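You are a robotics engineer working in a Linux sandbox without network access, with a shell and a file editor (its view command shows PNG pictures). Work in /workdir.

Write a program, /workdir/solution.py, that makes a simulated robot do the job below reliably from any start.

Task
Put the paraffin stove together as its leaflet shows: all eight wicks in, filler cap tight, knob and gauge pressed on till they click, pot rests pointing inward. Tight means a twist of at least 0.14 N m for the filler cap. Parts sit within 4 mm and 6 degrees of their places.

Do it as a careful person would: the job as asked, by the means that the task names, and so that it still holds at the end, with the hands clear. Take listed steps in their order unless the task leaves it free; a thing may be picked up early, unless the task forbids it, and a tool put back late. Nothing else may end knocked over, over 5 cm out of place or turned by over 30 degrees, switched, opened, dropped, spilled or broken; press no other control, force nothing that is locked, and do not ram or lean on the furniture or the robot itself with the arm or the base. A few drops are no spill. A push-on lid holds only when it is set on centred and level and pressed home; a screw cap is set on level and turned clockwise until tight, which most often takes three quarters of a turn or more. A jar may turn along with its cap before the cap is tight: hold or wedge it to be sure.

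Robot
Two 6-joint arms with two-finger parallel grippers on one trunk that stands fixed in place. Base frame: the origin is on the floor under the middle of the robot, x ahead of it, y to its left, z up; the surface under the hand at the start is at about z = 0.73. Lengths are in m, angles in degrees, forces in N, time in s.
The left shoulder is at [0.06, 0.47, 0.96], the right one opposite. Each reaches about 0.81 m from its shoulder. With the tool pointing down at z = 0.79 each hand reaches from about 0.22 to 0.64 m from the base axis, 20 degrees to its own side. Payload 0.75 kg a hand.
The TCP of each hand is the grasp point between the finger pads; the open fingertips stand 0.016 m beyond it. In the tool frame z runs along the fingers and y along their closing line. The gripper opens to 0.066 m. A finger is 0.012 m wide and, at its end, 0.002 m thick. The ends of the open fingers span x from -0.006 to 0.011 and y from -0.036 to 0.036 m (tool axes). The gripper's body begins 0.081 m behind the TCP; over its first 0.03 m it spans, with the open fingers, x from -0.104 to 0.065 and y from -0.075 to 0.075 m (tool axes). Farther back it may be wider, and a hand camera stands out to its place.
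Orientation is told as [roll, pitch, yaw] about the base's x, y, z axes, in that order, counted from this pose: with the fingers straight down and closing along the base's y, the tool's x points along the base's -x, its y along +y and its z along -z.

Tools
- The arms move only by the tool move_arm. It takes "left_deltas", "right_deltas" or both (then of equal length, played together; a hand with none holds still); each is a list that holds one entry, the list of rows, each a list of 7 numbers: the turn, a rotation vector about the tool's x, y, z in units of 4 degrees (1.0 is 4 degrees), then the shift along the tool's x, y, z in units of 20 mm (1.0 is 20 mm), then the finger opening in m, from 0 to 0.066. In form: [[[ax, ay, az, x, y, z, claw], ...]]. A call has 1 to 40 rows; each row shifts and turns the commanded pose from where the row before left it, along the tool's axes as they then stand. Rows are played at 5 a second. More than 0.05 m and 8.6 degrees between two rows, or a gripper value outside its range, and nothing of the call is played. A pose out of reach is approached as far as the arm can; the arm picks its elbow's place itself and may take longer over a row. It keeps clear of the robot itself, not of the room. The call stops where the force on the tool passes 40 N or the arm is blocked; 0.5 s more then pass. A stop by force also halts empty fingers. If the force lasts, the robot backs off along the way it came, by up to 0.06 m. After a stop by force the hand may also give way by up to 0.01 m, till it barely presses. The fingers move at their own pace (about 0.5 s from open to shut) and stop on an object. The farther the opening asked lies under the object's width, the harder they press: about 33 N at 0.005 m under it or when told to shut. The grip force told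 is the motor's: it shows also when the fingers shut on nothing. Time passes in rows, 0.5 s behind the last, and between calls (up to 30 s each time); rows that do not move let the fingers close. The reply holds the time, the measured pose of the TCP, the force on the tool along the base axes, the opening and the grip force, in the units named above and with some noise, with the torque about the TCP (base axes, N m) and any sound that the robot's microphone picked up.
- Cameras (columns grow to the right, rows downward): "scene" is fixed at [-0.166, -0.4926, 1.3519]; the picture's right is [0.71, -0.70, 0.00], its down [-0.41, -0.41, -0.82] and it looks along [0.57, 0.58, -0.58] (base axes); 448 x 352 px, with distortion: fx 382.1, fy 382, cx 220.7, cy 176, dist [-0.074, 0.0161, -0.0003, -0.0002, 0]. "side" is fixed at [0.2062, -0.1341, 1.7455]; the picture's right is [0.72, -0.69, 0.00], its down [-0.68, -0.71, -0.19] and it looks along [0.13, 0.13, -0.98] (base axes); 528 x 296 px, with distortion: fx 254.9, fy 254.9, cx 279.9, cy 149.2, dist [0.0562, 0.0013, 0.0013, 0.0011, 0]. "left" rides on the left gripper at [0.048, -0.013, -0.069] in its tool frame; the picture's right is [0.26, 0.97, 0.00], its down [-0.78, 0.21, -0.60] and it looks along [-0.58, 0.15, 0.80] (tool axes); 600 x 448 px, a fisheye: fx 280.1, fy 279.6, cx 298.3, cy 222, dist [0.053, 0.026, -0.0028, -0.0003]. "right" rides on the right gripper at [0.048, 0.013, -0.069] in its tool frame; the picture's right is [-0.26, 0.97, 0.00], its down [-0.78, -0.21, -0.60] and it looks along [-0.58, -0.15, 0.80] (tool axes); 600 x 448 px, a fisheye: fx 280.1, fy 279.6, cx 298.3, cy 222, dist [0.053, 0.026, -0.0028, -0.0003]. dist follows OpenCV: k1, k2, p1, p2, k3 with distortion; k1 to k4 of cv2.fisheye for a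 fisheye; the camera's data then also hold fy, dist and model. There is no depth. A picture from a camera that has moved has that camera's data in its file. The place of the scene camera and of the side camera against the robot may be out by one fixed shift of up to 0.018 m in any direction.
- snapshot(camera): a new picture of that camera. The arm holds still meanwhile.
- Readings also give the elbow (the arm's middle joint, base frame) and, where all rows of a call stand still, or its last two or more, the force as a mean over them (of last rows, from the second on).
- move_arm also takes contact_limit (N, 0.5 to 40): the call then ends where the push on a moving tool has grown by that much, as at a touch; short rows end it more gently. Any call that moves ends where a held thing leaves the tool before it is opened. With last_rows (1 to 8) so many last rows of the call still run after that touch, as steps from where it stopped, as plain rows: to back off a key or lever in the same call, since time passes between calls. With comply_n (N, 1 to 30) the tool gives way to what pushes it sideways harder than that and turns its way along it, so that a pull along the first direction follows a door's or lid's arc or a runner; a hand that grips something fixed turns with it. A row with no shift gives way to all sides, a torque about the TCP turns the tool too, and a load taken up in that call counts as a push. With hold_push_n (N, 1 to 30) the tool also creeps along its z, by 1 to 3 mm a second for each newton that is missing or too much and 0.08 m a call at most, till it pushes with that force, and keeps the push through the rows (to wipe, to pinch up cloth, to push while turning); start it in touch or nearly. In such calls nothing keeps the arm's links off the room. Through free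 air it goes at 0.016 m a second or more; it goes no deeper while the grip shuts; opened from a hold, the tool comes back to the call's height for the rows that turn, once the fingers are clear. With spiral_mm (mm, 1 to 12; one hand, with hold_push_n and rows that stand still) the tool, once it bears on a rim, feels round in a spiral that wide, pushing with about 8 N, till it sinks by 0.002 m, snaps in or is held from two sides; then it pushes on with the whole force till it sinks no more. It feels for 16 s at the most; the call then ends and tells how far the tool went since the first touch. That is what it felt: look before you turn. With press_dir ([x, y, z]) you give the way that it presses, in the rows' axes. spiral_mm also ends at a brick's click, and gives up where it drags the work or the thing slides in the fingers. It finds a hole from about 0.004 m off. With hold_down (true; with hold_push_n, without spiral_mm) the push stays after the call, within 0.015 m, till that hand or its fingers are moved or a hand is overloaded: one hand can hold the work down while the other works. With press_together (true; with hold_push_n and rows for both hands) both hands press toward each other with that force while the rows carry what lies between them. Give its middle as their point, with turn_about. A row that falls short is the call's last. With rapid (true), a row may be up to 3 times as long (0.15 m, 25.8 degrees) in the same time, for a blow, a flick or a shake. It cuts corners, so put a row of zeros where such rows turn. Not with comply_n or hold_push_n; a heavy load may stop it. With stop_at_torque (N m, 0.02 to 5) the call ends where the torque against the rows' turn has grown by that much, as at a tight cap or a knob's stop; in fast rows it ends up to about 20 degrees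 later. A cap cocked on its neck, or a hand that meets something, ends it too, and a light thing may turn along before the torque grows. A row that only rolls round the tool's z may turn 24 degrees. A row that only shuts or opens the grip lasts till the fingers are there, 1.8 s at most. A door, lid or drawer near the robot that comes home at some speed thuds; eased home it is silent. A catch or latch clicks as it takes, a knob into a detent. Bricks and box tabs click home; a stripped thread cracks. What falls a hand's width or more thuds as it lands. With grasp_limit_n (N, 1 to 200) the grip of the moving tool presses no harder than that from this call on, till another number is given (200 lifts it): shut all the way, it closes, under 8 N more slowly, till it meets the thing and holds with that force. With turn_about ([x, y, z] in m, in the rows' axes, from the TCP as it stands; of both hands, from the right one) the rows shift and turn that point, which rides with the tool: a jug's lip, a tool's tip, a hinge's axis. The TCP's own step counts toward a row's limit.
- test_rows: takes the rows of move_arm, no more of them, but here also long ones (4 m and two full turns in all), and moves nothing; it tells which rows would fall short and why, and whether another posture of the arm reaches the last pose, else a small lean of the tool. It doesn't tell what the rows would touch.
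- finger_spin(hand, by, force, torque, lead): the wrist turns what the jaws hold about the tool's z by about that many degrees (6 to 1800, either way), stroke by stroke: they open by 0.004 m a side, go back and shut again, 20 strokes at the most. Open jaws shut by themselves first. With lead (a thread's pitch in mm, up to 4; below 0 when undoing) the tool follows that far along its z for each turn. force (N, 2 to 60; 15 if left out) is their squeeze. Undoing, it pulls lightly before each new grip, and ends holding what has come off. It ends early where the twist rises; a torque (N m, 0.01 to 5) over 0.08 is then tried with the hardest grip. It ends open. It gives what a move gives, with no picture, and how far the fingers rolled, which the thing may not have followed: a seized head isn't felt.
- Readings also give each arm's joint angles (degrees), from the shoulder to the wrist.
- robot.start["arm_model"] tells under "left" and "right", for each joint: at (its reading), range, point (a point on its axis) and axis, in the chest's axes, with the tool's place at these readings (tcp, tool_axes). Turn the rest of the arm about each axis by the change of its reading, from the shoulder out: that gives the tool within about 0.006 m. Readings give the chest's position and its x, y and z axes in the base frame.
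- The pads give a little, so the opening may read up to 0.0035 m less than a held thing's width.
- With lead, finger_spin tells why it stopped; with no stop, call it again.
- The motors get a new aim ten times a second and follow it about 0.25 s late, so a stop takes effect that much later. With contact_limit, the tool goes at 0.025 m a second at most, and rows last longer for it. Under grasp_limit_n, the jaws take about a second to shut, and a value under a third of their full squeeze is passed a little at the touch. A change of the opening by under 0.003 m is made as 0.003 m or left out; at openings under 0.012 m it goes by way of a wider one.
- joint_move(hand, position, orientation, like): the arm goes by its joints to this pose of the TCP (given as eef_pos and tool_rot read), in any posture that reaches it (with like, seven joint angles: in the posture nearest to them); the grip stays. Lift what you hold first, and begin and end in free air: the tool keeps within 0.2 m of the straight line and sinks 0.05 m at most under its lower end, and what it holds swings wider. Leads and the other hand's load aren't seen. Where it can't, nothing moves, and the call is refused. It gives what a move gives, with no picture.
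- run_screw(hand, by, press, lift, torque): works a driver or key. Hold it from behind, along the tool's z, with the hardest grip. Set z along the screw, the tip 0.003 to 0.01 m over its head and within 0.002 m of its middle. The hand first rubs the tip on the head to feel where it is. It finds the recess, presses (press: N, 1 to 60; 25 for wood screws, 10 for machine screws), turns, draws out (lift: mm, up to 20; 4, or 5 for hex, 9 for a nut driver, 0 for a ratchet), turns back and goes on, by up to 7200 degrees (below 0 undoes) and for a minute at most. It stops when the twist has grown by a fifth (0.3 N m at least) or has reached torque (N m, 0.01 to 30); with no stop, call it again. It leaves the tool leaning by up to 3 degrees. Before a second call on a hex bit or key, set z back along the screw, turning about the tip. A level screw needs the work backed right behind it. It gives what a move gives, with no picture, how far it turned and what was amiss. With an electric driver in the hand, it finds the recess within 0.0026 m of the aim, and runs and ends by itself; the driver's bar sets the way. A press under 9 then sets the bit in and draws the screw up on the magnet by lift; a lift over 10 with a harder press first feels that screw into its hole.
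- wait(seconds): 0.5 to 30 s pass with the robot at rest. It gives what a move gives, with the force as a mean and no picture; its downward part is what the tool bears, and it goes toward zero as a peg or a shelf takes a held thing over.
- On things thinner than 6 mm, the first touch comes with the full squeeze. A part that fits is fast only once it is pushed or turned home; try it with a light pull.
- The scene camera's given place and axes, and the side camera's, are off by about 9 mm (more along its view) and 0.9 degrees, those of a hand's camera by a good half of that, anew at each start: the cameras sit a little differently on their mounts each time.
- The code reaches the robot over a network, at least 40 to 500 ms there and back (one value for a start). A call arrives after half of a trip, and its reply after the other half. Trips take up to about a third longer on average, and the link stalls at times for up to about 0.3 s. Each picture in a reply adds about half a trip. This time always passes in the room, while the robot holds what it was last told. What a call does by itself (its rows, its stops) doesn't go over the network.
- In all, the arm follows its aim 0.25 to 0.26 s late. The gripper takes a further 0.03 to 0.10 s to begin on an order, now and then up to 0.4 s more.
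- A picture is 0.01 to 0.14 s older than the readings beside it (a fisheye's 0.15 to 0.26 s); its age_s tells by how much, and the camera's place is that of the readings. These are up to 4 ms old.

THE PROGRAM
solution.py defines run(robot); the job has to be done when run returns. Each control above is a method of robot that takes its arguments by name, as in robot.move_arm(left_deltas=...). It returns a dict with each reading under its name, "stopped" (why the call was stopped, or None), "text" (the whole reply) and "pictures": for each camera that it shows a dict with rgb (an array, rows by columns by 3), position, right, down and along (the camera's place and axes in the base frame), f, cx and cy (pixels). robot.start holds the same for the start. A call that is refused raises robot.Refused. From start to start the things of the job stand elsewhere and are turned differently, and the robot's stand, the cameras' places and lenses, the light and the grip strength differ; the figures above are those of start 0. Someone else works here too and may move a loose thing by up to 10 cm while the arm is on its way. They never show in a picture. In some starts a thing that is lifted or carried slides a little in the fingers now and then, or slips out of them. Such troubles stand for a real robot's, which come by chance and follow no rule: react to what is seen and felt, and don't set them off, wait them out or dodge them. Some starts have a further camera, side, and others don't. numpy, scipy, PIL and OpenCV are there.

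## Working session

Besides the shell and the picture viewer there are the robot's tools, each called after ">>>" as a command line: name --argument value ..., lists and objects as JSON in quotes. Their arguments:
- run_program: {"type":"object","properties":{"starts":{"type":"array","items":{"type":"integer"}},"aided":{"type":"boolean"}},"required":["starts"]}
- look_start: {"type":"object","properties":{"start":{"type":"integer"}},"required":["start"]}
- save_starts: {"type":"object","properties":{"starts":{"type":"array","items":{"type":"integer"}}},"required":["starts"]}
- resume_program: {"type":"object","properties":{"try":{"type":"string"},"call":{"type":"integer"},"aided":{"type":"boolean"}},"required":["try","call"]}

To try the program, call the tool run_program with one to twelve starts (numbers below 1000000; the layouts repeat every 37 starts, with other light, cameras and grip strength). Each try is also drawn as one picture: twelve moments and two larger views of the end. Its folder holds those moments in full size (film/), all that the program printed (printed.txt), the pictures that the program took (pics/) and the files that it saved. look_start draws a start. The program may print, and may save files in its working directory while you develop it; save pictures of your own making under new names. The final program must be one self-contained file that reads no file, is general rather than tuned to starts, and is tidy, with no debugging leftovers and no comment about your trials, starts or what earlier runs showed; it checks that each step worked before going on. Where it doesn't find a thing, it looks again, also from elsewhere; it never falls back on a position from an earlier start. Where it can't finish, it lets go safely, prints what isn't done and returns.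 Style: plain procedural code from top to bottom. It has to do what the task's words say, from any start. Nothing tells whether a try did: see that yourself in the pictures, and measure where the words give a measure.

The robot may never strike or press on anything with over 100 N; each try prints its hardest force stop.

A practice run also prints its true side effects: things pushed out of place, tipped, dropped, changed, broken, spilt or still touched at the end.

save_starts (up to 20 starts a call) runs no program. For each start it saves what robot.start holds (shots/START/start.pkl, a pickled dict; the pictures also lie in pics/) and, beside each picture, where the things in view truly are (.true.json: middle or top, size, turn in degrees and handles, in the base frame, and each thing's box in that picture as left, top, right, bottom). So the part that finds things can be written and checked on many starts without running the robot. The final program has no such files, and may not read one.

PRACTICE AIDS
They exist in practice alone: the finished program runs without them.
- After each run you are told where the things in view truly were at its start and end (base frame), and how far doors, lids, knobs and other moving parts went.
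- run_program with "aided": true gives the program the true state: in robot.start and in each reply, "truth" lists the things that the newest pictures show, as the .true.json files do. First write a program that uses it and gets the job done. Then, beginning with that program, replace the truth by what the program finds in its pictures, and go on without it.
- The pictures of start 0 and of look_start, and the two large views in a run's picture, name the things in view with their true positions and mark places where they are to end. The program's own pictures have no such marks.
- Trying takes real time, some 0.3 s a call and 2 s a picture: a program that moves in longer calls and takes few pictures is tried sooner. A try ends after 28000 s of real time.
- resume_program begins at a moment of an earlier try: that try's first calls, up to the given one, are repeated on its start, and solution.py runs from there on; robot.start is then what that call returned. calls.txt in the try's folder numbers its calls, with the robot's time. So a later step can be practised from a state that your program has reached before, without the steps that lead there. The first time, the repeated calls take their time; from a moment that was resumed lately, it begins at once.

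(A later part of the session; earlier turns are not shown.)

```bash
cd /workdir; cat src/45_survey.py src/50_motion.py
```

```text
# ---------------------------------------------------------------- looking round

SURVEY = [(0.52, 0.30, 12), (0.42, 0.30, 0), (0.29, 0.28, 0), (0.29, 0.04, 0), (0.39, 0.05, 8), (0.46, 0.08, 20)]
WORKSPACE = ([0.47, 0.0], [0.26, 0.42])


def survey_poses(hand):
    return [pose(leaning(0, lean), [x, -SIDE[hand] * y, 1.02]) for x, y, lean in SURVEY]


def viewing_pose(hand, point, distance, roll, swing, lean):
    """A reachable pose, well above the table, with a point in the free part of the picture; or None."""
    bearing = heading(point - SHOULDER[hand])
    for share, farther, more in grid([1, 0.6, 0.2], [0, 0.04, 0.09, 0.14], range(0, 60 - lean, 3)):
        axes = turn("z", bearing + share * swing) @ turn("y", -lean - more) @ turn("z", -share * swing) @ DOWN @ turn("z", roll)
        tool = pose(axes, point - axes @ ((distance + farther) * np.array([-0.2, 0, 0.98]) + arms[hand].mount[:3, 3]))
        joints = joints_for(hand, tool)
        if joints is not None and joints[2] > 32 and tool[2, 3] > 0.95 and tool[0, 3] < 0.56:
            return tool
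    return None


def glance(hand, tool):
    """Takes a picture from a pose high above everything."""
    follow(hand, [joints_for(hand, tool)], grip=OPEN)
    return snap(hand)


def learn_camera(hand):
    """Finds a camera's place on its hand, and its rough colours, from the fingers against the wall."""
    arm = arms[hand]
    for lean in (50, 60, 40):
        views = [glance(hand, pose(leaning(0, lean), [0.42, -SIDE[hand] * 0.25, 1.08]))]
        set_grip(hand, 0.04)
        views.append(snap(hand))
        arm.grey = 0.6 * np.median(views[0].rgb[views[0].free > 0], axis=0)
        if fit_fingers(hand, [refresh(view) for view in views]):
            return
    raise Trouble("the %s camera does not make out its fingers" % hand)


def calibrate():
    """Looks over the table and round the tank with each hand, and fits the arms to what was seen. Returns the views."""
    views, sights = [], []
    follow("right", [joints_for("right", home("right"))])
    for hand in HANDS:
        learn_camera(hand)
        views += [glance(hand, tool) for tool in survey_poses(hand)]
        sights += sight_tank([view for view in views if view.hand == hand], [0.52, 0.05], 0.24)
        if not sights:
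            raise Trouble("the tank is not in sight")
        middle = at_height(np.median([(view.camera @ view.sight.pose)[:3, 3] for view in sights], axis=0), TABLE + 0.1)
        tools = [viewing_pose(hand, middle, 0.24, *way) for way in ((-120, 0, 6), (-50, 60, 20), (0, 0, 30), (50, -60, 20), (120, 0, 6))]
        close = [glance(hand, tool) for tool in tools if tool is not None]
        views, sights = views + close, sights + sight_tank(close, middle, 0.08)
        follow(hand, [joints_for(hand, home(hand))])
    adjust_arms(sights)
    for hand in HANDS:
        arms[hand].grey = plate_grey([refresh(view) for view in sights if view.hand == hand])
    sights = [view for view in views if measure_tank(refresh(view), world.tank, [1, 1, 1, 0.003, 0.003, 0.003])]
    misses = adjust_arms(sights)
    LOG("calibration", misses.round(1), *[(arm.offset, arm.shift * 1000) for arm in arms.values()])  #dev
    if min(sum(view.hand == hand and miss < 5 for view, miss in zip(sights, misses)) for hand in HANDS) < 5:
        raise Trouble("the views of the tank disagree")
    return [refresh(view) for view in views]


def look_round(roll):
    """Views of the whole table; with a roll, more of them from other places and with the hands turned by it."""
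    views = []
    for hand in HANDS:
        points = grid([0.36, 0.58], [-SIDE[hand] * 0.24, -SIDE[hand] * 0.06], [TABLE + 0.03]) if roll else []
        for tool in survey_poses(hand) + [viewing_pose(hand, point, 0.3, SIDE[hand] * roll, 0, 0) for point in points]:
            if tool is not None:
                travel(hand, tool, OPEN)
                views.append(snap(hand))
    return views


def at_rest(station, frame):
    """How a part that was set upright into a station comes to lean there."""
    return pivoted(frame, turn("y", station.tilt), [0, 0, station.depth / 2])


def find_parts(views):
    """Notes where each part and the two racks stand."""
    loose = {kind: spot_round(kind, views, *WORKSPACE) for kind in SHAPES if kind != "wick"}
    racks = {kind: spot_rack(kind, views, *WORKSPACE, range(0, 180, 3), rack.holes) for kind, rack in RACKS.items()}
    LOG("racks", [round(float(match), 2) for match, _ in racks.values()])  #dev
    missing = [kind for kind, frame in loose.items() if frame is None] + [kind for kind, (match, _) in racks.items() if match < 0.2]
    if missing:
        raise Trouble("not in sight: " + ", ".join(missing))
    posts = np.concatenate([RACKS["pot rest"].holes + [0.003, 0, height] for height in (0.06, 0.08)])
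    ways = [racks["pot rest"][1], racks["pot rest"][1] @ pose(turn("z", 180), (0.062, 0, 0))]
    world.racks = {"wick": racks["wick"][1], "pot rest": max(ways, key=lambda rack: sum(
        likeness(colour_at(views, apply(rack, [post])), "soot") for post in posts))}
    world.holes = [Record(kind=kind, pose=world.racks[kind] @ pose(place=place), place=place, depth=rack.depth, rise=rack.rise,
                          tilt=rack.tilt, play=0.0008, on_tank=False) for kind, rack in RACKS.items() for place in rack.holes]
    standing = ([(kind, frame, None) for kind, frame in loose.items()]
                + [(hole.kind, at_rest(hole, hole.pose), hole) for hole in world.holes])
    world.parts = [Record(kind=kind, pose=frame, hole=hole, held=False, fitted=False, goal=None, mishaps=[]) for kind, frame, hole in standing]
    skin = np.concatenate([apply(part.pose, corners_of(part.kind)) for part in world.parts])
    world.low, world.high = skin[:, :2].min(axis=0), skin[:, :2].max(axis=0)
    world.back = max(world.high[0] + 0.025, world.tank[0, 3] + 0.16)
    map_room(views)


def map_room(views):
    """Notes the places among the parts and on the bare top to their left, each with its distance from strange things."""
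    xs, ys = np.arange(world.low[0], world.back - 0.05, CELL), np.arange(world.low[1], world.high[1] + 0.2, CELL)
    bare = np.zeros((len(xs), len(ys)))
    for low, high in ((-0.15, 0), (0.06, 0.12)):
        patch = grid(xs[:100:5], world.high[1] + np.linspace(low, high, 10), [TABLE])
        colour = colour_at([view for view in views if view.hand == "left"], patch)
        bare += mean_likeness(views, (colour, (1.2, 0.2, 0.25)), xs, ys, TABLE)
    bare = (ndimage.median_filter(bare, 7) > 0.45) | (ys < world.high[1])
    room = CELL * ndimage.distance_transform_edt(np.pad(bare, [(0, 0), (0, 1)]))[:, :-1]
    world.spots = np.c_[grid(xs[::5], ys[::5]), room[::5, ::5].ravel()]


# ---------------------------------------------------------------- keeping clear
# A solid is an upright block with rounded corners, or a ring; a hand and its load are sets of spheres.

FINGER_SECTIONS = np.array([[-81, -26, 26, 8, 30], [-48, -24, 28, 6, 26], [-25, -16, 17, 4, 20], [0, -7, 11.7, 1.5, 9],
                            [15.8, -1.6, 8.9, 0, 2.7]])
FINGER_POINTS = np.array([[x, out, z] for z in (15.8, 12, 8, 4, 0, -5, -10, -15, -20, -26, -33, -40, -48, -57, -66)
                          for section in [[np.interp(z, FINGER_SECTIONS[:, 0], column) for column in FINGER_SECTIONS.T[1:]]]
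                          for x in np.linspace(*section[:2], 4) for out in section[2:]])
BODY = np.array(grid([-17, 17], np.linspace(-68, 68, 9), [-88, -104], [9]).tolist() + [[0, y, -96, 16] for y in range(-60, 61, 24)]
                + [[-45, 0, -112, 32], [-76, -8, -112, 30], [-76, 8, -112, 30], [44, 0, -100, 22]]
                + [[0, 0, z, 42] for z in (-140, -170, -200)]) / 1000


def solid(frame, low, high, radius=0.0, half=(0, 0), middle=(0, 0, 0), wall=1.0):
    x, y, z = apply(frame, middle)
    return [x, y, np.radians(heading(frame[:, 0])), *half, radius, wall, z + low, z + high]


def tank_solids(tank):
    return ([solid(tank, 0, DECK, 0.045, (0.057, 0.057)), solid(tank, 0, PLATE, 0.0646),
             solid(tank, 0, RIM, 0.0646, wall=0.004), solid(tank, 0, 0.1, 0.0405), solid(tank, -0.02, 0, 0.0115, middle=NECK)]
            + [solid(tank, -0.04, 0, 0, (0.0085, 0.0085), socket) for socket in SOCKETS]
            + [solid(tank, -0.02, 0, 0.004, middle=spindle) for spindle in (KNOB_SPINDLE, GAUGE_SPINDLE)])


def rack_solids():
    """The bases of the two racks, and the pot rests' sleeves on theirs."""
    if not world.racks:
        return []
    wicks, rests = world.racks["wick"], world.racks["pot rest"]
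    return [solid(wicks, 0, 0.026, 0, (0.036, 0.072)), solid(rests, 0, 0.016, 0, (0.05, 0.082), (0.027, 0, 0)),
            solid(rests, 0, 0.044, 0, (0.009, 0.072))]


def part_solids(kind, frame):
    if kind == "pot rest":
        return ([solid(frame, -0.023, 0.023, 0, (0.0055, 0.0045), (0, 0, z)) for z in (0.023, 0.069, 0.115)]
                + [solid(frame, -0.006, 0.006, 0, (0.0275, 0.005), (0.0225, 0, 0.143))])
    shape = SHAPES[kind]
    if kind == "flame spreader":
        return [solid(frame, 0, shape.height, shape.radius), solid(frame, 0, 0.026, 0.0065)]
    return [solid(frame, 0, shape.height, shape.radius, wall=0.0025 if shape.hollow else 1.0)]


def solids(*left_out, tank=None):
    """All that is known to stand on the table, but for these parts."""
    rows = [solid(pose(place=(world.back + 0.5, 0, TABLE)), 0, 0.3, 0, (0.5, 2))] + rack_solids()
    rows += tank_solids(world.tank if tank is None else tank)
    for part in world.parts:
        if not part.held and not any(part is other for other in left_out):
            rows += part_solids(part.kind, part.pose)
    return np.array(rows)


def gaps(spheres, rows):
    """How far each sphere is from each solid."""
    x, y, yaw, half_x, half_y, radius, wall, low, high = np.asarray(rows).T
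    local = (spheres[..., :1] - x + 1j * (spheres[..., 1:2] - y)) * np.exp(-1j * yaw)
    across, along = np.abs(local.real) - half_x, np.abs(local.imag) - half_y
    flat = np.hypot(np.maximum(across, 0), np.maximum(along, 0)) + np.minimum(np.maximum(across, along), 0) - radius
    flat, up = np.maximum(flat, -flat - wall), np.maximum(low - spheres[..., 2:3], spheres[..., 2:3] - high)
    return np.hypot(np.maximum(flat, 0), np.maximum(up, 0)) + np.minimum(np.maximum(flat, up), 0) - spheres[..., 3:]


def with_radius(points, radius=0.0):
    return np.c_[points, np.full(len(points), radius)]


def corners_of(kind):
    """Points on a part's skin, in its own frame."""
    if kind == "pot rest":
        return np.concatenate([grid([-0.005, 0.005], [-0.005, 0.005], np.linspace(0, 0.148, 12)),
                               grid(np.linspace(0.01, 0.05, 4), [-0.005, 0.005], [0.138, 0.148])])
    shape = SHAPES[kind]
    return np.concatenate([arc([0, 0, z], shape.radius, "any", int(6 + 400 * shape.radius))[:, :3]
                           for z in np.linspace(0, shape.height, 2 + int(shape.height / 0.025))])


def hand_spheres(hand, tool, opening, elbow=None):
    fingers = np.concatenate([on_finger(FINGER_POINTS, opening, side) for side in (-1, 1)])
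    spheres = np.concatenate([with_radius(fingers), BODY, [[0.05, 0.013 * SIDE[hand], -0.078, 0.024]]])
    spheres[:, :3] = apply(tool, spheres[:, :3])
    if elbow is not None:
        spheres = np.concatenate([spheres, with_radius(np.linspace(spheres[-2, :3], elbow, 7), 0.042)])
    return spheres


def clearance(hand, joints, opening, rows, loaded=False):
    """The least gap between an arm, with or without its load, and the solids or the table; the bulky parts need more."""
    arm = arms[hand]
    tool, points, _ = linkage(hand, joints + arm.offset)
    tool = shifted(tool, *arm.shift)
    spheres = hand_spheres(hand, tool, opening, points[2])
    if loaded and arm.load:
        spheres = np.concatenate([spheres, with_radius(apply(tool @ arm.held, corners_of(arm.load.kind)))])
    lowest = spheres[:, 2] - spheres[:, 3]
    gap = np.minimum(gaps(spheres, rows[rows[:, 8] > lowest.min() - 0.04]).min(axis=1, initial=0.04), lowest - TABLE)
    return (gap - (spheres[:, 3] > 0) * np.clip(gap * 2 / 3, 0, 0.008)).min()


# ---------------------------------------------------------------- moving

def between(start, end, share):
    change = Rotation.from_matrix(start[:3, :3].T @ end[:3, :3]).as_rotvec()
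    return pose(start[:3, :3] @ Rotation.from_rotvec(change * share).as_matrix(), start[:3, 3] + share * (end[:3, 3] - start[:3, 3]))


def backed(tool, distance):
    return tool @ pose(place=(0, 0, -distance))


def straight_path(hand, corners):
    """Joint angles along straight lines from where the tool is through these poses."""
    path, start = [], tool_now(hand)
    for end in corners:
        count = 1 + int(length(end[:3, 3] - start[:3, 3]) / 0.02)
        path += [joints_for(hand, between(start, end, k / count)) for k in range(1, count + 1)]
        start = end
    if any(joints is None for joints in path):
        raise Trouble("the %s arm does not reach along its way" % hand)
    return path


def slide(hand, *corners, step=0.012, **options):
    return follow(hand, straight_path(hand, corners), step, **options)


def detour(hand, joints, rise, back):
    """Joint angles with the tool higher and nearer to the robot, drawn in toward the shoulder as far as need be."""
    tool = shifted(true_tool(hand, joints), x=-back, z=rise)
    inward = unit((SHOULDER[hand] - backed(tool, 0.2)[:3, 3]) * [1, 1, 0])
    for distance in np.arange(0, 0.2, 0.015):
        found = joints_for(hand, shifted(tool, *inward * distance))
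        if found is not None and found[2] > min(joints[2], 30) - 2 and abs(found[5] - joints[5]) < 90:
            return found
    return joints


def route(hand, goal, opening):
    """The way to these joint angles with the least detour that keeps clear of everything."""
    start, rows = arms[hand].joints, solids()
    at_ends = [clearance(hand, joints, opening, rows, True) for joints in (start, goal)]
    ends = np.array([true_tool(hand, joints)[:3, 3] for joints in (start, goal)])
    best = (-1.0, None)
    for level, back in sorted(grid([0, 0.03, 0.06, 0.1, 0.15, 0.2], [0, 0.07, 0.14, 0.22]).tolist(), key=sum):
        heights = np.minimum(ends[:, 2].max() - ends[:, 2], 0.08) * (level > 0) + np.minimum(level, 1.12 - ends[:, 2])
        corners = [detour(hand, joints, max(rise, 0), min(back, max(end[0] - 0.2, 0)))
                   for joints, rise, end in zip((start, goal), heights, ends)] + [goal]
        spare = 1.0
        for joints in in_rows(hand, start, corners, 0.015):
            away = length(true_tool(hand, joints)[:3, 3] - ends)
            wanted = min(0.025, *(np.minimum(at_ends, 0.01) - 0.002 + 0.2 * away))
            spare = min(spare, clearance(hand, joints, opening, rows, True) - wanted)
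            if spare < best[0]:
                break
        best = max(best, (spare, corners), key=lambda each: each[0])
        if spare >= 0:
            break
    if best[0] < 0: LOG("   route spare %.1f" % (1000 * best[0]))  #dev
    if best[0] < -0.012:
        raise Trouble("there is no clear way for the %s arm" % hand)
    return list(np.repeat(best[1], [2, 2, 1], axis=0))


def home(hand):
    return pose(DOWN, [0.24, -SIDE[hand] * 0.40, 1.08])


def go_home(hand):
    if length(tool_now(hand)[:3, 3] - home(hand)[:3, 3]) > 0.05:
        follow(hand, route(hand, joints_for(hand, home(hand)), arms[hand].width))


def travel(hand, tool, grip=None, last=0.0):
    """Takes the other arm out of the way and moves the tool to a pose; the last stretch is straight down."""
    go_home(HANDS[hand == "left"])
    goal, above = joints_for(hand, tool), joints_for(hand, shifted(tool, z=last))
    if goal is None:
        raise Trouble("the %s arm does not reach its goal" % hand)
    opening = max(arms[hand].width, grip or 0)
    follow(hand, route(hand, goal if above is None else above, opening) + [goal], 0.03 if arms[hand].load else 0.035, grip)


def settle(hand, tool, points, tolerance, tries=6):
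    """Moves straight to a pose until these points of the tool's frame are right, seen from above."""
    for attempt in range(tries):
        misses = apply(tool_now(hand), points) - apply(tool, points)
        LOG("   settle", attempt, misses[0] * 1000)  #dev
        if length(misses * [1, 1, 0.5]).max() < tolerance * (1 + 0.15 * attempt):
            return
        slide(hand, tool, step=0.008)


def wind_up(hand):
    """By how much each joint's command must lead it for the fingers to push straight down with one newton."""
    tool, points, axes = linkage(hand, arms[hand].joints + arms[hand].offset)
    return (axes * np.cross(apply(tool, PINCH) - points, [0, 0, -1])).sum(axis=1) / STIFFNESS


def press(hand, forces, **options):
    """Leans on what the fingers touch with these downward forces in turn."""
    arm = arms[hand]
    slack = joint_lags(hand, arm.joints).mean(axis=0)
    aims = [arm.joints + slack + force * wind_up(hand) for force in forces]
    return send(hand, in_rows(hand, arm.aim, aims, 0.005), **options)
```

```bash
cd /workdir; cat src/60_plan.py src/70_carry.py
```

```text
# ---------------------------------------------------------------- choosing how to hold a part
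# A station is a place where a part can stand: its pose there, how deep it sits in its hole, and how high it must rise.

PINCH = np.array([0.0036, 0, 0.012])
GRASPS = {"cap": (0.009, 0.0326), "gauge": (0.011, 0.026), "knob": (0.011, 0.028), "wick": (0.0545, 0.008),
          "inner sleeve": (0.058, 0.051), "outer sleeve": (0.061, 0.0025), "heat shield": (0.076, 0.0025),
          "flame spreader": (0.0195, 0.013)}


def hold_at(point, bearing, lean, width, cost=0.0):
    """A way to hold something: the tool's pose in that thing's frame."""
    axes = leaning(bearing, lean)
    return Record(tool=pose(axes, point - axes @ PINCH), point=np.array(point), width=width,
                  opening=min(width + (0.012 if width > 0.005 else 0.009), OPEN), cost=cost + (abs(lean) / 25) ** 1.5 - min(lean, 0) / 20)


def holds(kind):
    if kind == "pot rest":
        return ([hold_at([0.002, 0, 0.134], bearing, lean, 0.01) for bearing in (0, 180) for lean in range(-30, 61, 10)]
                + [hold_at([0, 0, 0.113], bearing, lean, 0.009) for bearing in (90, -90) for lean in (45, 52, 60, 68)])
    height, width = GRASPS[kind]
    walls = [side * (SHAPES[kind].radius - width / 2) for side in (-1, 1)] if width < 0.005 else [0]
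    return [hold_at([0, wall, height], 0, lean, width) for wall in walls for lean in range(-20, 51, 10)]


def strain(joints, margin=True):
    """What it costs to work with the arm stretched or a joint near its stop; infinite where it can't."""
    if joints is None or joints[2] < (31 if margin else 17):
        return np.inf
    near_stop = np.maximum(10 - np.minimum(joints - JOINT_LOW, JOINT_HIGH - joints), 0).sum()
    return (max(55 - joints[2], 0) / 15) ** 2 + near_stop / 8 + (joints[5] / 130) ** 4 + (max(35 - joints[4], 0) / 10) ** 2


def best_stance(hand, kind, hold, station, rows, margin=True):
    """The cheapest turn of a part at a station for a hold: its cost and the part's pose."""
    options = []
    if length(station.pose[:2, 3] - SHOULDER[hand][:2]) > 0.82:
        return np.inf, None
    for spin in [0] if kind == "pot rest" else range(0, 360, 15):
        frame = station.pose @ pose(turn("z", spin))
        tool = frame @ hold.tool
        joints = joints_for(hand, tool)
        if strain(joints, margin) < np.inf:
            path = [joints] + [joints_for(hand, other) for other in
                               (backed(tool, 0.018), backed(tool, 0.045), shifted(tool, z=station.rise + 0.015))]
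            strains = [strain(joints, margin) for joints in path]
            if max(strains) < np.inf and np.ptp([joints[5] for joints in path]) < 90:
                options.append((max(strains[0], 0.7 * max(strains)), frame, path))
    best = (np.inf, None)
    rows = rows[length(rows[:, :2] - station.pose[:2, 3]) < 0.3 + rows[:, 3]]
    own = np.concatenate([rows, part_solids(kind, station.pose)])
    for cost, frame, path in sorted(options, key=lambda each: each[0]):
        if cost >= best[0] - 0.1:
            break
        for joints, others in zip(path, (own, own, own, rows)):
            gap = clearance(hand, joints, hold.opening, others)
            cost += np.inf if gap < (0.0015 if margin else -0.003) else 0.3 * max(0.004 - gap, 0) / 0.001
            if cost >= best[0]:
                break
        else:
            best = cost, frame
    return best


def plan_ways(part, stations):
    """For each station, the cost of taking a part there, if need be by way of the others, and the first hop of that way."""
    stations, rows = [station_of(part)] + stations, solids(part)
    grips = [(hand, number, hold) for hand in HANDS for number, hold in enumerate(holds(part.kind))]
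    costs = np.array([[best_stance(hand, part.kind, hold, station, rows)[0] + hold.cost / 2 + part.mishaps.count((hand, number))
                       for hand, number, hold in grips] for station in stations])
    pairs = costs[:, None] + costs
    totals, previous = dijkstra(pairs.min(axis=2) + 4, indices=0, return_predecessors=True)
    ways = []
    for end, goal in enumerate(stations[1:], 1):
        first = end
        while previous[first] > 0:
            first = previous[first]
        hand, number, hold = grips[pairs[0, first].argmin()]
        ways.append(Record(cost=totals[end], goal=goal, station=stations[first], hand=hand, number=number, hold=hold))
    return ways


# ---------------------------------------------------------------- measuring parts and the tank

def hides(part, view, points):
    """Which points a part hides from a view, with a little to spare."""
    back = inverse(view.tool @ arms[view.hand].held if part.held else part.pose)
    points, eye = apply(back, points), apply(back, view.camera[:3, 3])
    if part.kind == "pot rest":
        return through_box(points, eye, *POST + [[-0.002], [0.002]]) | through_box(points, eye, *BAR + [[-0.002], [0.002]])
    shape = SHAPES[part.kind]
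    return behind(points, eye, shape.radius + 0.001, -0.002, shape.height + 0.001, (shape.radius - 0.004) * shape.hollow)


def in_sight(outline_from, frame, *own):
    """The outline of a thing at about this pose without what other parts and the burner hide."""
    def visible_from(eye, view):
        outline = outline_from(eye, view)
        points = apply(frame, outline[:, :3])
        hidden = behind(apply(inverse(world.tank), points), apply(inverse(world.tank), view.camera[:3, 3]), 0.063, 0.085, 0.09)
        for part in world.parts:
            if not any(part is other for other in own) and (not part.held or arms[view.hand].load is part):
                hidden |= hides(part, view, points)
        return outline[~hidden]

    return visible_from


def outline_for(part, frame, sunk=0.0):
    def outline_from(eye, view):
        outline = (rest_outline(sunk) if part.kind == "pot rest" else round_outline(part.kind))(eye, view)
        return outline[outline[:, 2] >= sunk - 1e-6]

    return in_sight(outline_from, frame, part)


def stove_outline(eye, view):
    """The edges of the tank and of the larger parts that are on it, in the tank's frame."""
    edges = [in_sight(tank_outline, world.tank)(eye, view)]
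    for part in world.parts:
        if part.fitted and part.kind not in ("wick", "pot rest"):
            place = apply(inverse(world.tank), part.pose[:3, 3])
            outline = outline_for(part, world.tank @ pose(place=place), 0.01 * SHAPES[part.kind].hollow)(eye - place, view)
            edges.append(outline + np.pad(place, (0, 9)))
    return np.concatenate(edges)


def upright(frame):
    return pose(turn("z", heading(frame[:, 0])), at_height(frame[:, 3], TABLE))


def move_along(holes, change):
    """Notes that these holes have moved, with what stands in them."""
    for hole in holes:
        hole.pose = change @ hole.pose
        for part in world.parts:
            if part.hole is hole and not part.held:
                part.pose = change @ part.pose


def move_tank(frame):
    move_along(world.seats, frame @ inverse(world.tank))
    world.tank = frame


def move_rack(kind, frame):
    move_along([hole for hole in world.holes if hole.kind == kind], frame @ inverse(world.racks[kind]))
    world.racks[kind] = frame


def check_tank(view, pivot=(0, 0, 0)):
    """Refines the tank's pose from a view; tells whether it was seen about where it should be, or turned about a pivot."""
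    spread = [0.01, 0.01, 1.5, 0.003, 0.003, 0.0003]
    fit = fit_outline([view], stove_outline, world.tank, spread)
    if fit.share < 0.65:
        steps = np.arange(-0.012, 0.0121, 0.002)
        start = best_of([view], stove_outline, [world.tank @ pose(turn("z", yaw), np.add(pivot, [x, y, 0])) @ inverse(pose(place=pivot))
                                                for yaw, x, y in grid(np.arange(-12, 13, 2), steps, steps)])
        fit = max(fit, fit_outline([view], stove_outline, start, spread), key=lambda fit: fit.count)
    LOG("   tank %.2f/%d" % (fit.share, fit.count), to_vector(inverse(world.tank) @ fit.pose)[2:] * [1, 1e3, 1e3, 1e3])  #dev
    SHOW(view, fit.pose, stove_outline, "tank")  #dev
    if fit.share < 0.5 or fit.count < 25:
        return False
    move_tank(upright(fit.pose))
    return True


def fit_part(part, view, guess, spread, pivot, starts, tag):
    """The best fit of a part's outline from several first poses; None where it is not seen."""
    sunk = part.hole.depth + 0.002 if part.hole and not part.held and height_of(part.kind) > 0.03 else 0.0
    outline_from = outline_for(part, guess, sunk)
    firsts = [(best_of([view], outline_from, starts), (4, 3, 2, 2)), (guess, (6, 4, 3, 2, 2)), (guess, (14, 10, 8, 6, 4, 3, 2, 2))]
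    fit = max((fit_outline([view], outline_from, guess, spread, reaches, start, pivot, 0.5) for start, reaches in firsts),
              key=lambda fit: fit.count)
    LOG("   %s %s %.2f/%d" % (tag, part.kind, fit.share, fit.count), to_vector(inverse(guess) @ fit.pose) * [1, 1, 1, 1e3, 1e3, 1e3], TRUTH(part.kind, fit.pose))  #dev
    SHOW(view, fit.pose, outline_from, tag)  #dev
    return fit.pose if fit.share > 0.5 and fit.count > 8 else None


def check_part(part, view):
    """Refines a standing part's pose from a view; tells whether it was seen about where it should be."""
    hole = part.hole
    if hole and hole.on_tank:
        check_tank(view)
        return check_seat(part, view) is not None
    tilt = 1.5 if hole else 0.01
    spread = [tilt, tilt, 4 if part.kind == "pot rest" else 0.01, 0.003, 0.003, 0.0004]
    steps = np.arange(-0.012, 0.0121, 0.001)
    found = fit_part(part, view, part.pose, spread, (0, 0, hole.depth if hole else 0),
                     [shifted(part.pose, x, y) for x, y in grid(steps, steps)], "part")
    if found is None:
        return False
    if hole:
        move_rack(part.kind, shifted(world.racks[part.kind], *(apply(found - part.pose, [0, 0, hole.depth]))[:2]))
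    part.pose = found
    return True


def check_seat(part, view):
    """Measures a part that is in a seat; tells whether it sits right, and None where it is not seen."""
    seat = part.hole
    guess = spun_like(part.kind, seat.pose, part.pose) @ pose(turn("y", 0.8 * (part.kind == "pot rest")))
    spread = [2, 2, 4 if part.kind == "pot rest" else 0.01, seat.play, seat.play, 0.004]
    found = fit_part(part, view, guess, spread, (0, 0, seat.depth),
                     [shifted(guess, z=high) for high in np.arange(0, seat.depth + 0.003, 0.001)], "seat")
    if found is None:
        return None
    part.pose, miss = found, to_vector(inverse(guess) @ found)
    return length(miss[:2]) < 4 and abs(miss[2]) < 5 and length(miss[3:5]) < 0.0035 and miss[5] < 0.003


def check_load(hand, view):
    """Refines how the load sits in the fingers from a view; tells whether it was seen."""
    arm = arms[hand]
    guess = view.tool @ arm.held
    starts = [shifted(view.tool @ pose(turn("y", angle), PINCH) @ pose(place=-PINCH) @ arm.held, z=-drop)
              for angle, drop in grid(np.arange(-24, 25), np.arange(-0.003, 0.0121, 0.001))]
    found = fit_part(arm.load, view, guess, [3, 3, 2, 0.001, 0.001, 0.0015], apply(inverse(arm.held), PINCH), starts, "load")
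    if found is not None:
        arm.held = inverse(view.tool) @ found
    return found is not None


# ---------------------------------------------------------------- picking up and setting down

NUDGES = np.array([[0, 0], [0, 0], [2, 0], [-2, 0]]) / 1000


def on_table(frame):
    return Record(pose=frame, depth=0.0, rise=0.01, on_tank=False)


def station_of(part):
    return Record(**{**vars(part.hole), "pose": part.pose}) if part.hole else on_table(part.pose)


def spun_like(kind, frame, other):
    """A round part's pose turned about its own axis to face like another pose."""
    return frame if kind == "pot rest" else frame @ pose(turn("z", heading((inverse(frame) @ other)[:, 0])))


def close_in(hand, tool, last):
    """Brings the open fingers to a pose; they are lined up before the last stretch."""
    slide(hand, backed(tool, last + 0.015), backed(tool, last), step=0.008)
    settle(hand, backed(tool, last), [PINCH], 0.002)
    slide(hand, tool, step=0.008, free=False)


def gripping(hand):
    """Whether the fingers stand as far apart as the hold on their load asks."""
    arm = arms[hand]
    return max(arm.hold.width - 0.005, 0.0006) < arm.width < arm.hold.width + 0.003


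def stance_at(hand, kind, hold, station, rows):
    """How to turn a part at a station for a hold, with room to spare if that can be had."""
    for margin in (True, False):
        stance = best_stance(hand, kind, hold, station, rows, margin)[1]
        if stance is not None:
            return stance
    raise Trouble("the %s hand does not get at the %s's place" % (hand, kind))


def pick(part, hand, hold):
    arm = arms[hand]
    stance = stance_at(hand, part.kind, hold, station_of(part), solids(part))
    travel(hand, backed(stance @ hold.tool, 0.045), hold.opening)
    if not check_part(part, snap(hand)):
        raise Trouble("the %s is not where it was" % part.kind)
    part.pose = spun_like(part.kind, part.pose, stance)
    tool = part.pose @ hold.tool
    close_in(hand, tool, 0.02)
    LOG("   at grasp", to_vector(inverse(tool) @ tool_now(hand)) * [1, 1, 1, 1e3, 1e3, 1e3])  #dev
    held = inverse(tool_now(hand)) @ part.pose
    arm.hold, arm.held = hold, shifted(held, y=-apply(held, hold.point)[1])
    set_grip(hand, 0)
    LOG("   width %.4f" % arm.width)  #dev
    if not gripping(hand):
        raise Trouble("the fingers missed the %s" % part.kind)
    part.held, part.fitted, arm.load = True, False, part
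    slide(hand, shifted(tool_now(hand), z=station_of(part).rise + 0.015), step=0.01)
    LOG("   lifted, width %.4f" % arm.width)  #dev


def line_up(hand, station, stance, nudge):
    """Looks at the load and the tank and brings the load right over a station's mouth; returns the tool's pose at the seat."""
    arm = arms[hand]
    slide(hand, shifted(stance @ inverse(arm.held), z=station.rise + 0.007))
    view = snap(hand)
    if not (check_load(hand, view) or gripping(hand)):
        raise Trouble("the %s is not in the hand" % arm.load.kind)
    if station.on_tank and not check_tank(view) and arm.load.kind not in ("outer sleeve", "heat shield"):
        raise Trouble("the tank is not where it was")
    tool = spun_like(arm.load.kind, station.pose, stance) @ inverse(arm.held)
    tool = shifted(tool, *turn("z", heading(tool[:, 1]) - 90)[:2, :2] @ nudge)
    slide(hand, shifted(tool, z=station.rise + 0.01), shifted(tool, z=station.depth + 0.004), step=0.006)
    settle(hand, shifted(tool, z=station.depth + 0.004), [arm.held[:3, 3]], 0.0007 if station.depth else 0.003)
    return tool


def work_in(hand, tool):
    """Goes down to a pose in short steps until it is there or sticks; tells by how much the tool stays above it."""
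    before, high = np.inf, tool_now(hand)[2, 3] - tool[2, 3]
    while 0.001 < high < before - 0.006:
        slide(hand, shifted(tool, z=max(high - 0.012, -0.002)), step=0.004, free=False)
        before, high = high, tool_now(hand)[2, 3] - tool[2, 3]
        LOG("   in: high %.1f" % (high * 1000), (apply(tool_now(hand), arms[hand].held[:3, 3]) - apply(tool, arms[hand].held[:3, 3]))[:2] * 1000, arms[hand].force)  #dev
    return high


def feel_in(hand, tool):
    """Feels round for the hole under the load and pushes the load into it; tells by how much the tool stays above a pose."""
    down = linkage(hand, arms[hand].aim)[0][:3, :3].T @ [0, 0, -1]
    if not send(hand, [arms[hand].aim] * 3, hold_push_n=8, spiral_mm=4, press_dir=down.tolist())["stopped"]:
        anchor(hand)
    LOG("   felt", (tool_now(hand) - tool)[:3, 3] * 1000, arms[hand].force)  #dev
    return tool_now(hand)[2, 3] - tool[2, 3]


def press_on(hand, clicks):
    """Presses the load ever harder until one more click is heard."""
    for force in range(14, 60, 7):
        if world.clicks > clicks or press(hand, [force] * 3)["stopped"]:
            break
        LOG("   press", force, arms[hand].force, in_tank(hand))  #dev
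    press(hand, [0, 0, 0])


def let_go(hand, station):
    arm = arms[hand]
    part = arm.load
    set_grip(hand, arm.hold.opening)
    part.pose = spun_like(part.kind, station.pose, tool_now(hand) @ arm.held)
    part.hole, part.held, arm.load = station if station.depth else None, False, None
    slide(hand, backed(tool_now(hand), 0.045), step=0.01)


def put(hand, station):
    """Sets the load into a station; tells whether it is seen, or heard, to sit right there."""
    arm = arms[hand]
    part, clicks = arm.load, world.clicks
    snaps = station.on_tank and part.kind in ("gauge", "knob")
    inside = 0.003 if snaps else max(station.depth - 0.003, 0.004)
    stance = stance_at(hand, part.kind, Record(tool=inverse(arm.held), opening=arm.hold.opening), station, solids())
    travel(hand, shifted(stance @ inverse(arm.held), z=station.rise + 0.015), last=0.015)
    for nudge in NUDGES:
        tool = line_up(hand, station, stance, nudge)
        if snaps:
            slide(hand, shifted(tool, z=station.depth - 0.002), step=0.003, free=False)
        elif work_in(hand, tool) < inside or not station.depth:
            break
        if feel_in(hand, tool) < inside or world.clicks > clicks:
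            break
    else:
        slide(hand, shifted(tool_now(hand), z=station.rise - station.depth + 0.015))
        raise Trouble("the %s does not go in" % part.kind)
    if snaps:
        press_on(hand, clicks)
    let_go(hand, station)
    view = snap(hand)
    if not station.on_tank:
        return check_part(part, view)
    check_tank(view)
    seated = check_seat(part, view)
    return world.clicks > clicks if snaps else bool(seated)


def hop(part, way):
    """Takes a part over the first stretch of its way; tells whether it sits right there."""
    LOG("hop", part.kind, way.hand, "cost %.1f" % way.cost, way.hold.point, "lean %.0f" % np.degrees(np.arccos(-way.hold.tool[2, 2])), "from", part.pose[:2, 3], "to", way.station.pose[:2, 3], "goal", way.goal.pose[:2, 3])  #dev
    part.mishaps.append((way.hand, way.number))
    pick(part, way.hand, way.hold)
    right = put(way.hand, way.station)
    if right:
        part.mishaps.pop()
    return right
```

```bash
cd /workdir; cat src/80_tank.py src/90_job.py
```

```text
# ---------------------------------------------------------------- bringing the tank within reach of both hands

def tank_gaps(centres, spheres):
    """How far these spheres would be from the tank's side with its middle at each of these places."""
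    body = [solid(pose(world.tank[:3, :3]), -1, 2, 0.045, (0.057, 0.057))]
    return gaps(spheres - np.pad(centres[..., None, :], [(0, 0)] * centres.ndim + [(0, 2)]), body)[..., 0]


def awkwardness(centres):
    """What it costs in reach to work with the tank's middle at these places."""
    left, right = (length(centres - SHOULDER[hand][:2]) for hand in HANDS)
    neck = np.minimum(*(length(centres + world.tank[:2, :3] @ NECK - SHOULDER[hand][:2]) for hand in HANDS))
    beyond = np.maximum([left - 0.54, right - 0.58], 0)
    return (0.3 * beyond + np.array([[16], [8]]) * beyond ** 2).sum(axis=0) + 10 * np.maximum(neck - 0.565, 0)


def along(corners):
    """Places along paths that are given by their corners."""
    shares = np.linspace(0, 1, 9)[1:, None]
    return np.concatenate([corners[:, k, None] + shares * (corners[:, k + 1, None] - corners[:, k, None]) for k in (0, 1)], axis=1)


def loose_parts():
    return [part for part in world.parts if part.hole is None]


def footprints(parts):
    return np.array([[*part.pose[:3, 3], SHAPES[part.kind].radius] for part in parts]).reshape(-1, 4)


def plan_haul():
    """The corners of the best way for the tank: perhaps a leg to the side, then one toward the robot."""
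    start, yaw = world.tank[:2, 3], heading(world.tank[:, 0])
    side, near = (np.array([turn("z", bearing + wrap(yaw - bearing, 90) + off)[:2, 0] for off in offs])
                  for bearing, offs in ((90, (-20, 0, 20)), (180, range(-24, 25, 4))))
    side = [way for way in np.concatenate([side, -side]) if plan_pull(0.04 * way, *loose_parts()).cost < np.inf]
    firsts = [[0, 0]] + [way * distance for way in side for distance in (0.04, 0.07, 0.1, 0.13)]
    seconds = np.concatenate([[[0, 0]]] + [near * distance for distance in np.arange(0.03, 0.26, 0.01)])
    legs = np.array([[[0, 0], first, second] for first in firsts for second in seconds])
    corners = start + np.cumsum(legs, axis=1)
    costs = awkwardness(corners[:, 2]) + (0.05 * length(legs) + [0, 0.05, 0.01] * (length(legs) > 0)).sum(axis=1)
    costs[(corners[:, 2, 0] < min(world.low[0] + 0.09, start[0])) | (corners[:, :, 1].max(axis=1) > world.high[1] - 0.1)] = np.inf
    border = np.concatenate([np.linspace(a, b, 9) for a, b in (([-1, -1], [-1, 1]), ([-1, 1], [1, 1]), ([1, 1], [1, -1]), ([1, -1], [-1, -1]))])
    fixed = with_radius(np.concatenate([apply(pose(turn("z", np.degrees(rack[2])), [*rack[:2], TABLE]), with_radius(border * rack[3:5]))
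                                        for rack in rack_solids()[:2]]))
    wanted = np.minimum(tank_gaps(start, fixed) - 0.003, 0.014)
    best = (costs[0], corners[0])
    for batch in np.array_split(np.argsort(costs), 40):
        if costs[batch[0]] < best[0]:
            places = along(corners[batch])
            total = costs[batch] + 0.015 * (tank_gaps(places, footprints(loose_parts())).min(axis=1) < 0.018).sum(axis=1)
            total[(tank_gaps(places, fixed) < wanted).any(axis=(1, 2))] = np.inf
            best = min(best, (total.min(), corners[batch[total.argmin()]]), key=lambda each: each[0])
    return best[1]


def free_spots(part, tank_places):
    """Stations on the table for a round part, clear of all else, with how much room each has."""
    radius = SHAPES[part.kind].radius
    spots = world.spots[(world.spots[:, :2] > world.low + radius).all(axis=1) & (world.spots[:, 0] < world.back - radius - 0.05)]
    room, spots = spots[:, 2] - radius, spots[:, [0, 1, 2, 2]] * [1, 1, 0, 0] + [0, 0, TABLE + 0.01, radius]
    rows = solids(part)
    rows[:, 6:8] = 1.0, TABLE
    room = np.min([room, gaps(spots, rows).min(axis=1), tank_gaps(tank_places, spots).min(axis=0) - 0.01], axis=0)
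    return spots[room > 0.01, :2], room[room > 0.01]


def park(part, tank_places):
    """Sets a part aside, out of the tank's way."""
    spots, room = free_spots(part, tank_places)
    reach = np.minimum(length(spots - SHOULDER["left"][:2]), length(spots - SHOULDER["right"][:2]) + 0.06)
    costs = 2 * np.maximum(reach - 0.5, 0) + 0.2 * length(spots - part.pose[:2, 3]) + 6 * np.maximum(0.05 - room, 0)
    for spot in spots[np.argsort(costs)[:60:3]]:
        way = plan_ways(part, [on_table(pose(place=(*spot, TABLE)))])[0]
        if way.cost < np.inf:
            return hop(part, way)
    raise Trouble("there is no room to set the %s aside" % part.kind)


def plan_pull(shift, *left_out):
    """The hand and the hold on one of the tank's sockets to slide it by a shift, as if these parts were not there."""
    best = Record(cost=np.inf)
    for socket in SOCKETS:
        ahead = unit(world.tank[:2, :3] @ socket) @ unit(shift)
        for hand, bearing, lean in [(hand, bearing, lean) for hand in HANDS for bearing in (0, 180) for lean in range(0, 66, 8)]:
            hold = hold_at(socket - [0, 0, 0.028], heading(socket) + bearing, lean, 0.017, 3.0 * (ahead < 0))
            cost = hold.cost if abs(ahead) > 0.8 else np.inf
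            for share, back in ((0, 0), (0, 0.06), (1, 0), (1, 0.06)):
                if cost < best.cost:
                    tank = shifted(world.tank, *share * shift)
                    joints = joints_for(hand, backed(tank @ hold.tool, back))
                    cost += strain(joints) / 3
                    if cost < best.cost and clearance(hand, joints, hold.opening, solids(*left_out, tank=tank)) < 0.002:
                        cost = np.inf
            if cost < best.cost:
                best = Record(cost=cost, hand=hand, hold=hold)
    return best


def pull_tank(shift):
    """Slides the tank a little way by one of its sockets, taking some of its weight."""
    plan = plan_pull(shift)
    if plan.cost == np.inf:
        raise Trouble("no hand can get hold of the tank")
    hand, hold = plan.hand, plan.hold
    LOG("pull", hand, world.tank[:2, 3], shift, hold.point, "lean %.0f" % np.degrees(np.arccos(-hold.tool[2, 2])))  #dev
    travel(hand, backed(world.tank @ hold.tool, 0.06), hold.opening)
    if not check_tank(snap(hand)):
        raise Trouble("the tank is not where it was")
    tool = world.tank @ hold.tool
    close_in(hand, tool, 0.037)
    set_grip(hand, 0)
    held = inverse(tool_now(hand)) @ world.tank
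    reply = slide(hand, shifted(tool, *shift + 0.008 * unit(shift), 0.005), step=0.006, free=False)
    LOG("   pulled", (tool_now(hand) - tool)[:3, 3] * 1000, arms[hand].force, arms[hand].width)  #dev
    slide(hand, tool_now(hand), free=False)
    move_tank(upright(tool_now(hand) @ held))
    set_grip(hand, hold.opening + 0.006)
    slide(hand, backed(tool_now(hand), 0.06), step=0.01)
    if not check_tank(snap(hand), at_height(hold.point, 0)):
        raise Trouble("the tank is not where it was slid to")


def bring_tank():
    """Does the next thing toward having the tank within good reach; tells whether it is there."""
    corners = plan_haul()
    LOG("haul", corners.ravel())  #dev
    shifts = [shift for shift in np.diff(corners, axis=0) if length(shift) > 0]
    if not shifts:
        return True
    places = along(corners[None])[0]
    in_the_way = [part for part in loose_parts() if tank_gaps(places, footprints([part])).min() < 0.018]
    if in_the_way:
        park(max(in_the_way, key=lambda part: SHAPES[part.kind].radius), places)
    else:
        pull_tank(shifts[0] / np.ceil(length(shifts[0]) / 0.085))
    return False


# ---------------------------------------------------------------- the job

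def lay_out_seats():
    """The stations on the tank, in the leaflet's order."""
    def seat(kind, place, height, mouth, clear, play=0.0007, yaw=0.0):
        frame = world.tank @ pose(turn("z", yaw), at_height(place, height))
        return Record(kind=kind, pose=frame, depth=mouth - height, rise=clear - height, play=play, on_tank=True)

    middle = (0, 0)
    world.seats = ([seat("cap", NECK, 0.0645, NECK[2], NECK[2]), seat("gauge", GAUGE_SPINDLE, DECK, 0.068, 0.068),
                    seat("knob", KNOB_SPINDLE, DECK, 0.068, 0.068)]
                   + [seat("wick", tube, DECK, tube[2], 0.118) for tube in TUBES]
                   + [seat("inner sleeve", middle, PLATE, 0.1, 0.118, 0.002), seat("outer sleeve", middle, PLATE, 0.1, 0.167, 0.002),
                      seat("heat shield", middle, PLATE, RIM, 0.167, 0.002),
                      seat("flame spreader", middle, 0.157, 0.1663, 0.181, 0.002)]
                   + [seat("pot rest", socket, DECK, socket[2], socket[2], 0.001, heading(-socket)) for socket in SOCKETS])


def plan_screwing():
    """The hand and the bearing of its fingers, midway through a stroke, for turning the filler cap."""
    def cost(hand, bearing):
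        return sum(strain(joints_for(hand, on_cap(bearing + swing, 0.07))) for swing in (-35, 0, 35))

    options = [(cost(hand, heading(NECK) + flip) + flip / 180, hand, heading(NECK) + flip) for hand in HANDS for flip in (0, 180)]
    if min(options)[0] == np.inf:
        raise Trouble("no hand reaches the filler cap upright")
    return min(options)[1:]


def on_cap(bearing, height):
    return world.tank @ hold_at(at_height(NECK, height), bearing, 0, 0).tool


def twist(hand, bearing, height, swings, **options):
    reply = slide(hand, *[on_cap(bearing + swing, height) for swing in swings], free=False, **options)
    LOG("   twist %.0f w %.4f" % (swing_of(hand, bearing), arms[hand].width), reply[hand + "_ft_torque"], SOUND(reply)[:30])  #dev
    return reply


def swing_of(hand, bearing):
    return heading((inverse(on_cap(bearing, 0)) @ tool_now(hand))[:, 0]) * -1


def screw_cap(part):
    """Turns the cap in short strokes, for the burner's rim leaves no room for long ones; tells whether it got tight."""
    hand, bearing = plan_screwing()
    height, torque, torques = 0.076, 0.0, [0.0]
    travel(hand, backed(on_cap(bearing + 35, height), 0.045), 0.044)
    if not check_tank(snap(hand)):
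        raise Trouble("the tank is not where it was")
    close_in(hand, on_cap(bearing + 35, height + 0.001), 0.02)
    for _ in range(24):
        set_grip(hand, 0)
        if not 0.028 < arms[hand].width < 0.035:
            raise Trouble("the fingers missed the cap")
        reply = twist(hand, bearing, height, range(30, -36, -5), stop_at_torque=0.3)
        if reply["stopped"]:
            set_grip(hand, 0.041)
            twist(hand, bearing, height, [20])
            set_grip(hand, 0)
            for swing in range(15, -26, -4):
                torque = twist(hand, bearing, height, [swing])[hand + "_ft_torque"][2] - np.median(torques)
                if torque > 0.33:
                    break
        else:
            torques.append(reply[hand + "_ft_torque"][2])
        set_grip(hand, 0.041)
        if torque > 0.2:
            break
        height = max(height - 0.0008, 0.068)
        twist(hand, bearing, height + 0.001, [0, 35])
    twist(hand, bearing, height, [0])
    slide(hand, backed(on_cap(bearing, height), 0.06), step=0.01)
    part.hole.pose = world.tank @ pose(place=at_height(NECK, 0.057))
    view = snap(hand)
    check_tank(view)
    return check_seat(part, view) and torque > 0.2


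def free_for(part, holes):
    return [hole for hole in holes if hole.kind == part.kind and not any(other.hole is hole for other in world.parts if other is not part)]


def relay_spots(part):
    """A few free places on the table that both hands reach."""
    spots, room = free_spots(part, world.tank[None, :2, 3])
    costs = np.maximum(*(length(spots - SHOULDER[hand][:2]) for hand in HANDS)) + 3 * np.maximum(0.04 - room, 0)
    return [on_table(pose(place=(*spot, TABLE))) for spot in spots[np.argsort(costs)[:40:8]]]


def next_way(part):
    """The way for a part to the free seat of its kind that is hardest to get to."""
    seats = free_for(part, world.seats)
    ways = plan_ways(part, seats)
    if max(way.cost for way in ways) > 11:
        relays = free_for(part, world.holes) if part.kind in RACKS else relay_spots(part)
        ways = plan_ways(part, seats + relays)[:len(seats)]
    if not any(way.goal is part.goal for way in ways):
        part.goal = max(ways, key=lambda way: (way.cost < np.inf, way.cost)).goal
    return next(way for way in ways if way.goal is part.goal)


def make_room(part):
    """Sets aside a loose part that keeps the hands from another one."""
    for other in sorted(loose_parts(), key=lambda other: length(other.pose[:3, 3] - part.pose[:3, 3])):
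        if other is not part:
            other.held = True
            helps = next_way(part).cost < np.inf
            other.held = False
            if helps:
                return park(other, np.array([world.tank[:2, 3], part.pose[:2, 3]]))
    raise Trouble("no hand can take the %s to its place" % part.kind)


def mount(part):
    """Does the next thing toward having a part fast in its seat; tells whether it is."""
    if part.kind == "cap" and part.fitted:
        part.fitted = screw_cap(part)
        return part.fitted
    if not part.fitted:
        way = next_way(part)
        if way.cost == np.inf:
            make_room(part)
        else:
            part.fitted = hop(part, way) and way.station is way.goal
    return part.fitted and part.kind != "cap"


def clear_hand(hand):
    """After a mishap: puts back what a hand still holds and takes the hand out of the way."""
    arm = arms[hand]
    anchor(hand)
    part = arm.load
    if part and gripping(hand):
        slide(hand, shifted(tool_now(hand), z=0.02), free=False)
        put(hand, part.hole if part.hole and not part.hole.on_tank else on_table(spot_for(part)))
    elif part:
        part.held, part.hole, arm.load = False, None, None
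    if tool_now(hand)[2, 3] < 0.97:
        set_grip(hand, max(arm.grip, arm.width + 0.009))
        slide(hand, backed(tool_now(hand), 0.03), free=False)
    go_home(hand)


def spot_for(part):
    return upright(part.pose) if part.hole is None else relay_spots(part)[0].pose


def find_again(views):
    """Notes anew where the tank, the racks and the parts that are not yet fitted stand."""
    match, frame = spot_tank(views, *WORKSPACE, heading(world.tank[:, 0]) + np.arange(-45, 46, 3))
    LOG("again: tank %.2f" % match, to_vector(inverse(world.tank) @ frame)[2:5] * [1, 1e3, 1e3])  #dev
    if match < 0.2:
        raise Trouble("the tank is not in sight")
    move_tank(frame)
    check_tank(seeing(views, apply(frame, [0, 0, RIM]))[0])
    for kind, rack in world.racks.items():
        holes = [part.hole.place for part in world.parts if part.kind == kind and part.hole and not part.hole.on_tank]
        if holes:
            swing = 30 if len(holes) > 1 else 0
            match, frame = spot_rack(kind, views, rack[:3, 3], 0.12, heading(rack[:, 0]) + np.arange(-swing, swing + 1, 3), np.array(holes))
            LOG("again: %s %.2f" % (kind, match), to_vector(inverse(rack) @ frame)[2:5] * [1, 1e3, 1e3])  #dev
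            if match > 0.2:
                move_rack(kind, frame)
    for part in world.parts:
        if not part.fitted and part.hole and part.hole.on_tank:
            if all(check_seat(part, view) is None for view in seeing(views, apply(part.pose, [0, 0, height_of(part.kind)]))):
                part.hole = None
        if not part.fitted and part.hole is None:
            frame = None if part.kind in RACKS else spot_round(part.kind, views, *WORKSPACE)
            if frame is None:
                raise Trouble("the %s is not in sight" % part.kind)
            LOG("again:", part.kind, (frame - part.pose)[:2, 3] * 1000)  #dev
            part.pose = frame


def persist(step, *arguments):
    """Repeats a step until it tells that it is done; after a mishap the hands are cleared and all is looked for again."""
    mishaps, upset = 0, False
    for _ in range(20):
        try:
            if upset:
                for hand in HANDS:
                    clear_hand(hand)
                find_again(look_round([0, 90, -90, 45][(mishaps - 1) % 4]))
            upset = False
            if step(*arguments):
                return
        except (Trouble, world.robot.Refused) as trouble:
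            LOG("TROUBLE", trouble)  #dev
            CHECKPOINT("trouble")  #dev
            mishaps, upset = mishaps + 1, True
            if mishaps > MISHAPS:
                raise
    raise Trouble("a step keeps failing")


def survey():
    """Calibrates the arms and finds all the parts, looking again from elsewhere where that fails."""
    for roll in (90, -90, 45):
        try:
            views = calibrate()
            try:
                return find_parts(views)
            except Trouble as trouble:
                LOG("TROUBLE", trouble)  #dev
                return find_parts(look_round(roll))
        except Trouble as trouble:
            LOG("TROUBLE", trouble)  #dev
            last = trouble
    raise last


MISHAPS = 2


def assemble():
    survey()
    lay_out_seats()
    CHECKPOINT("surveyed")  #dev
    persist(bring_tank)
    for kind in dict.fromkeys(seat.kind for seat in world.seats):
        for part in sorted([part for part in world.parts if part.kind == kind], key=lambda part: length(part.pose[:3, 3] - SHOULDER["right"])):
            CHECKPOINT(kind)  #dev
            persist(mount, part)
```

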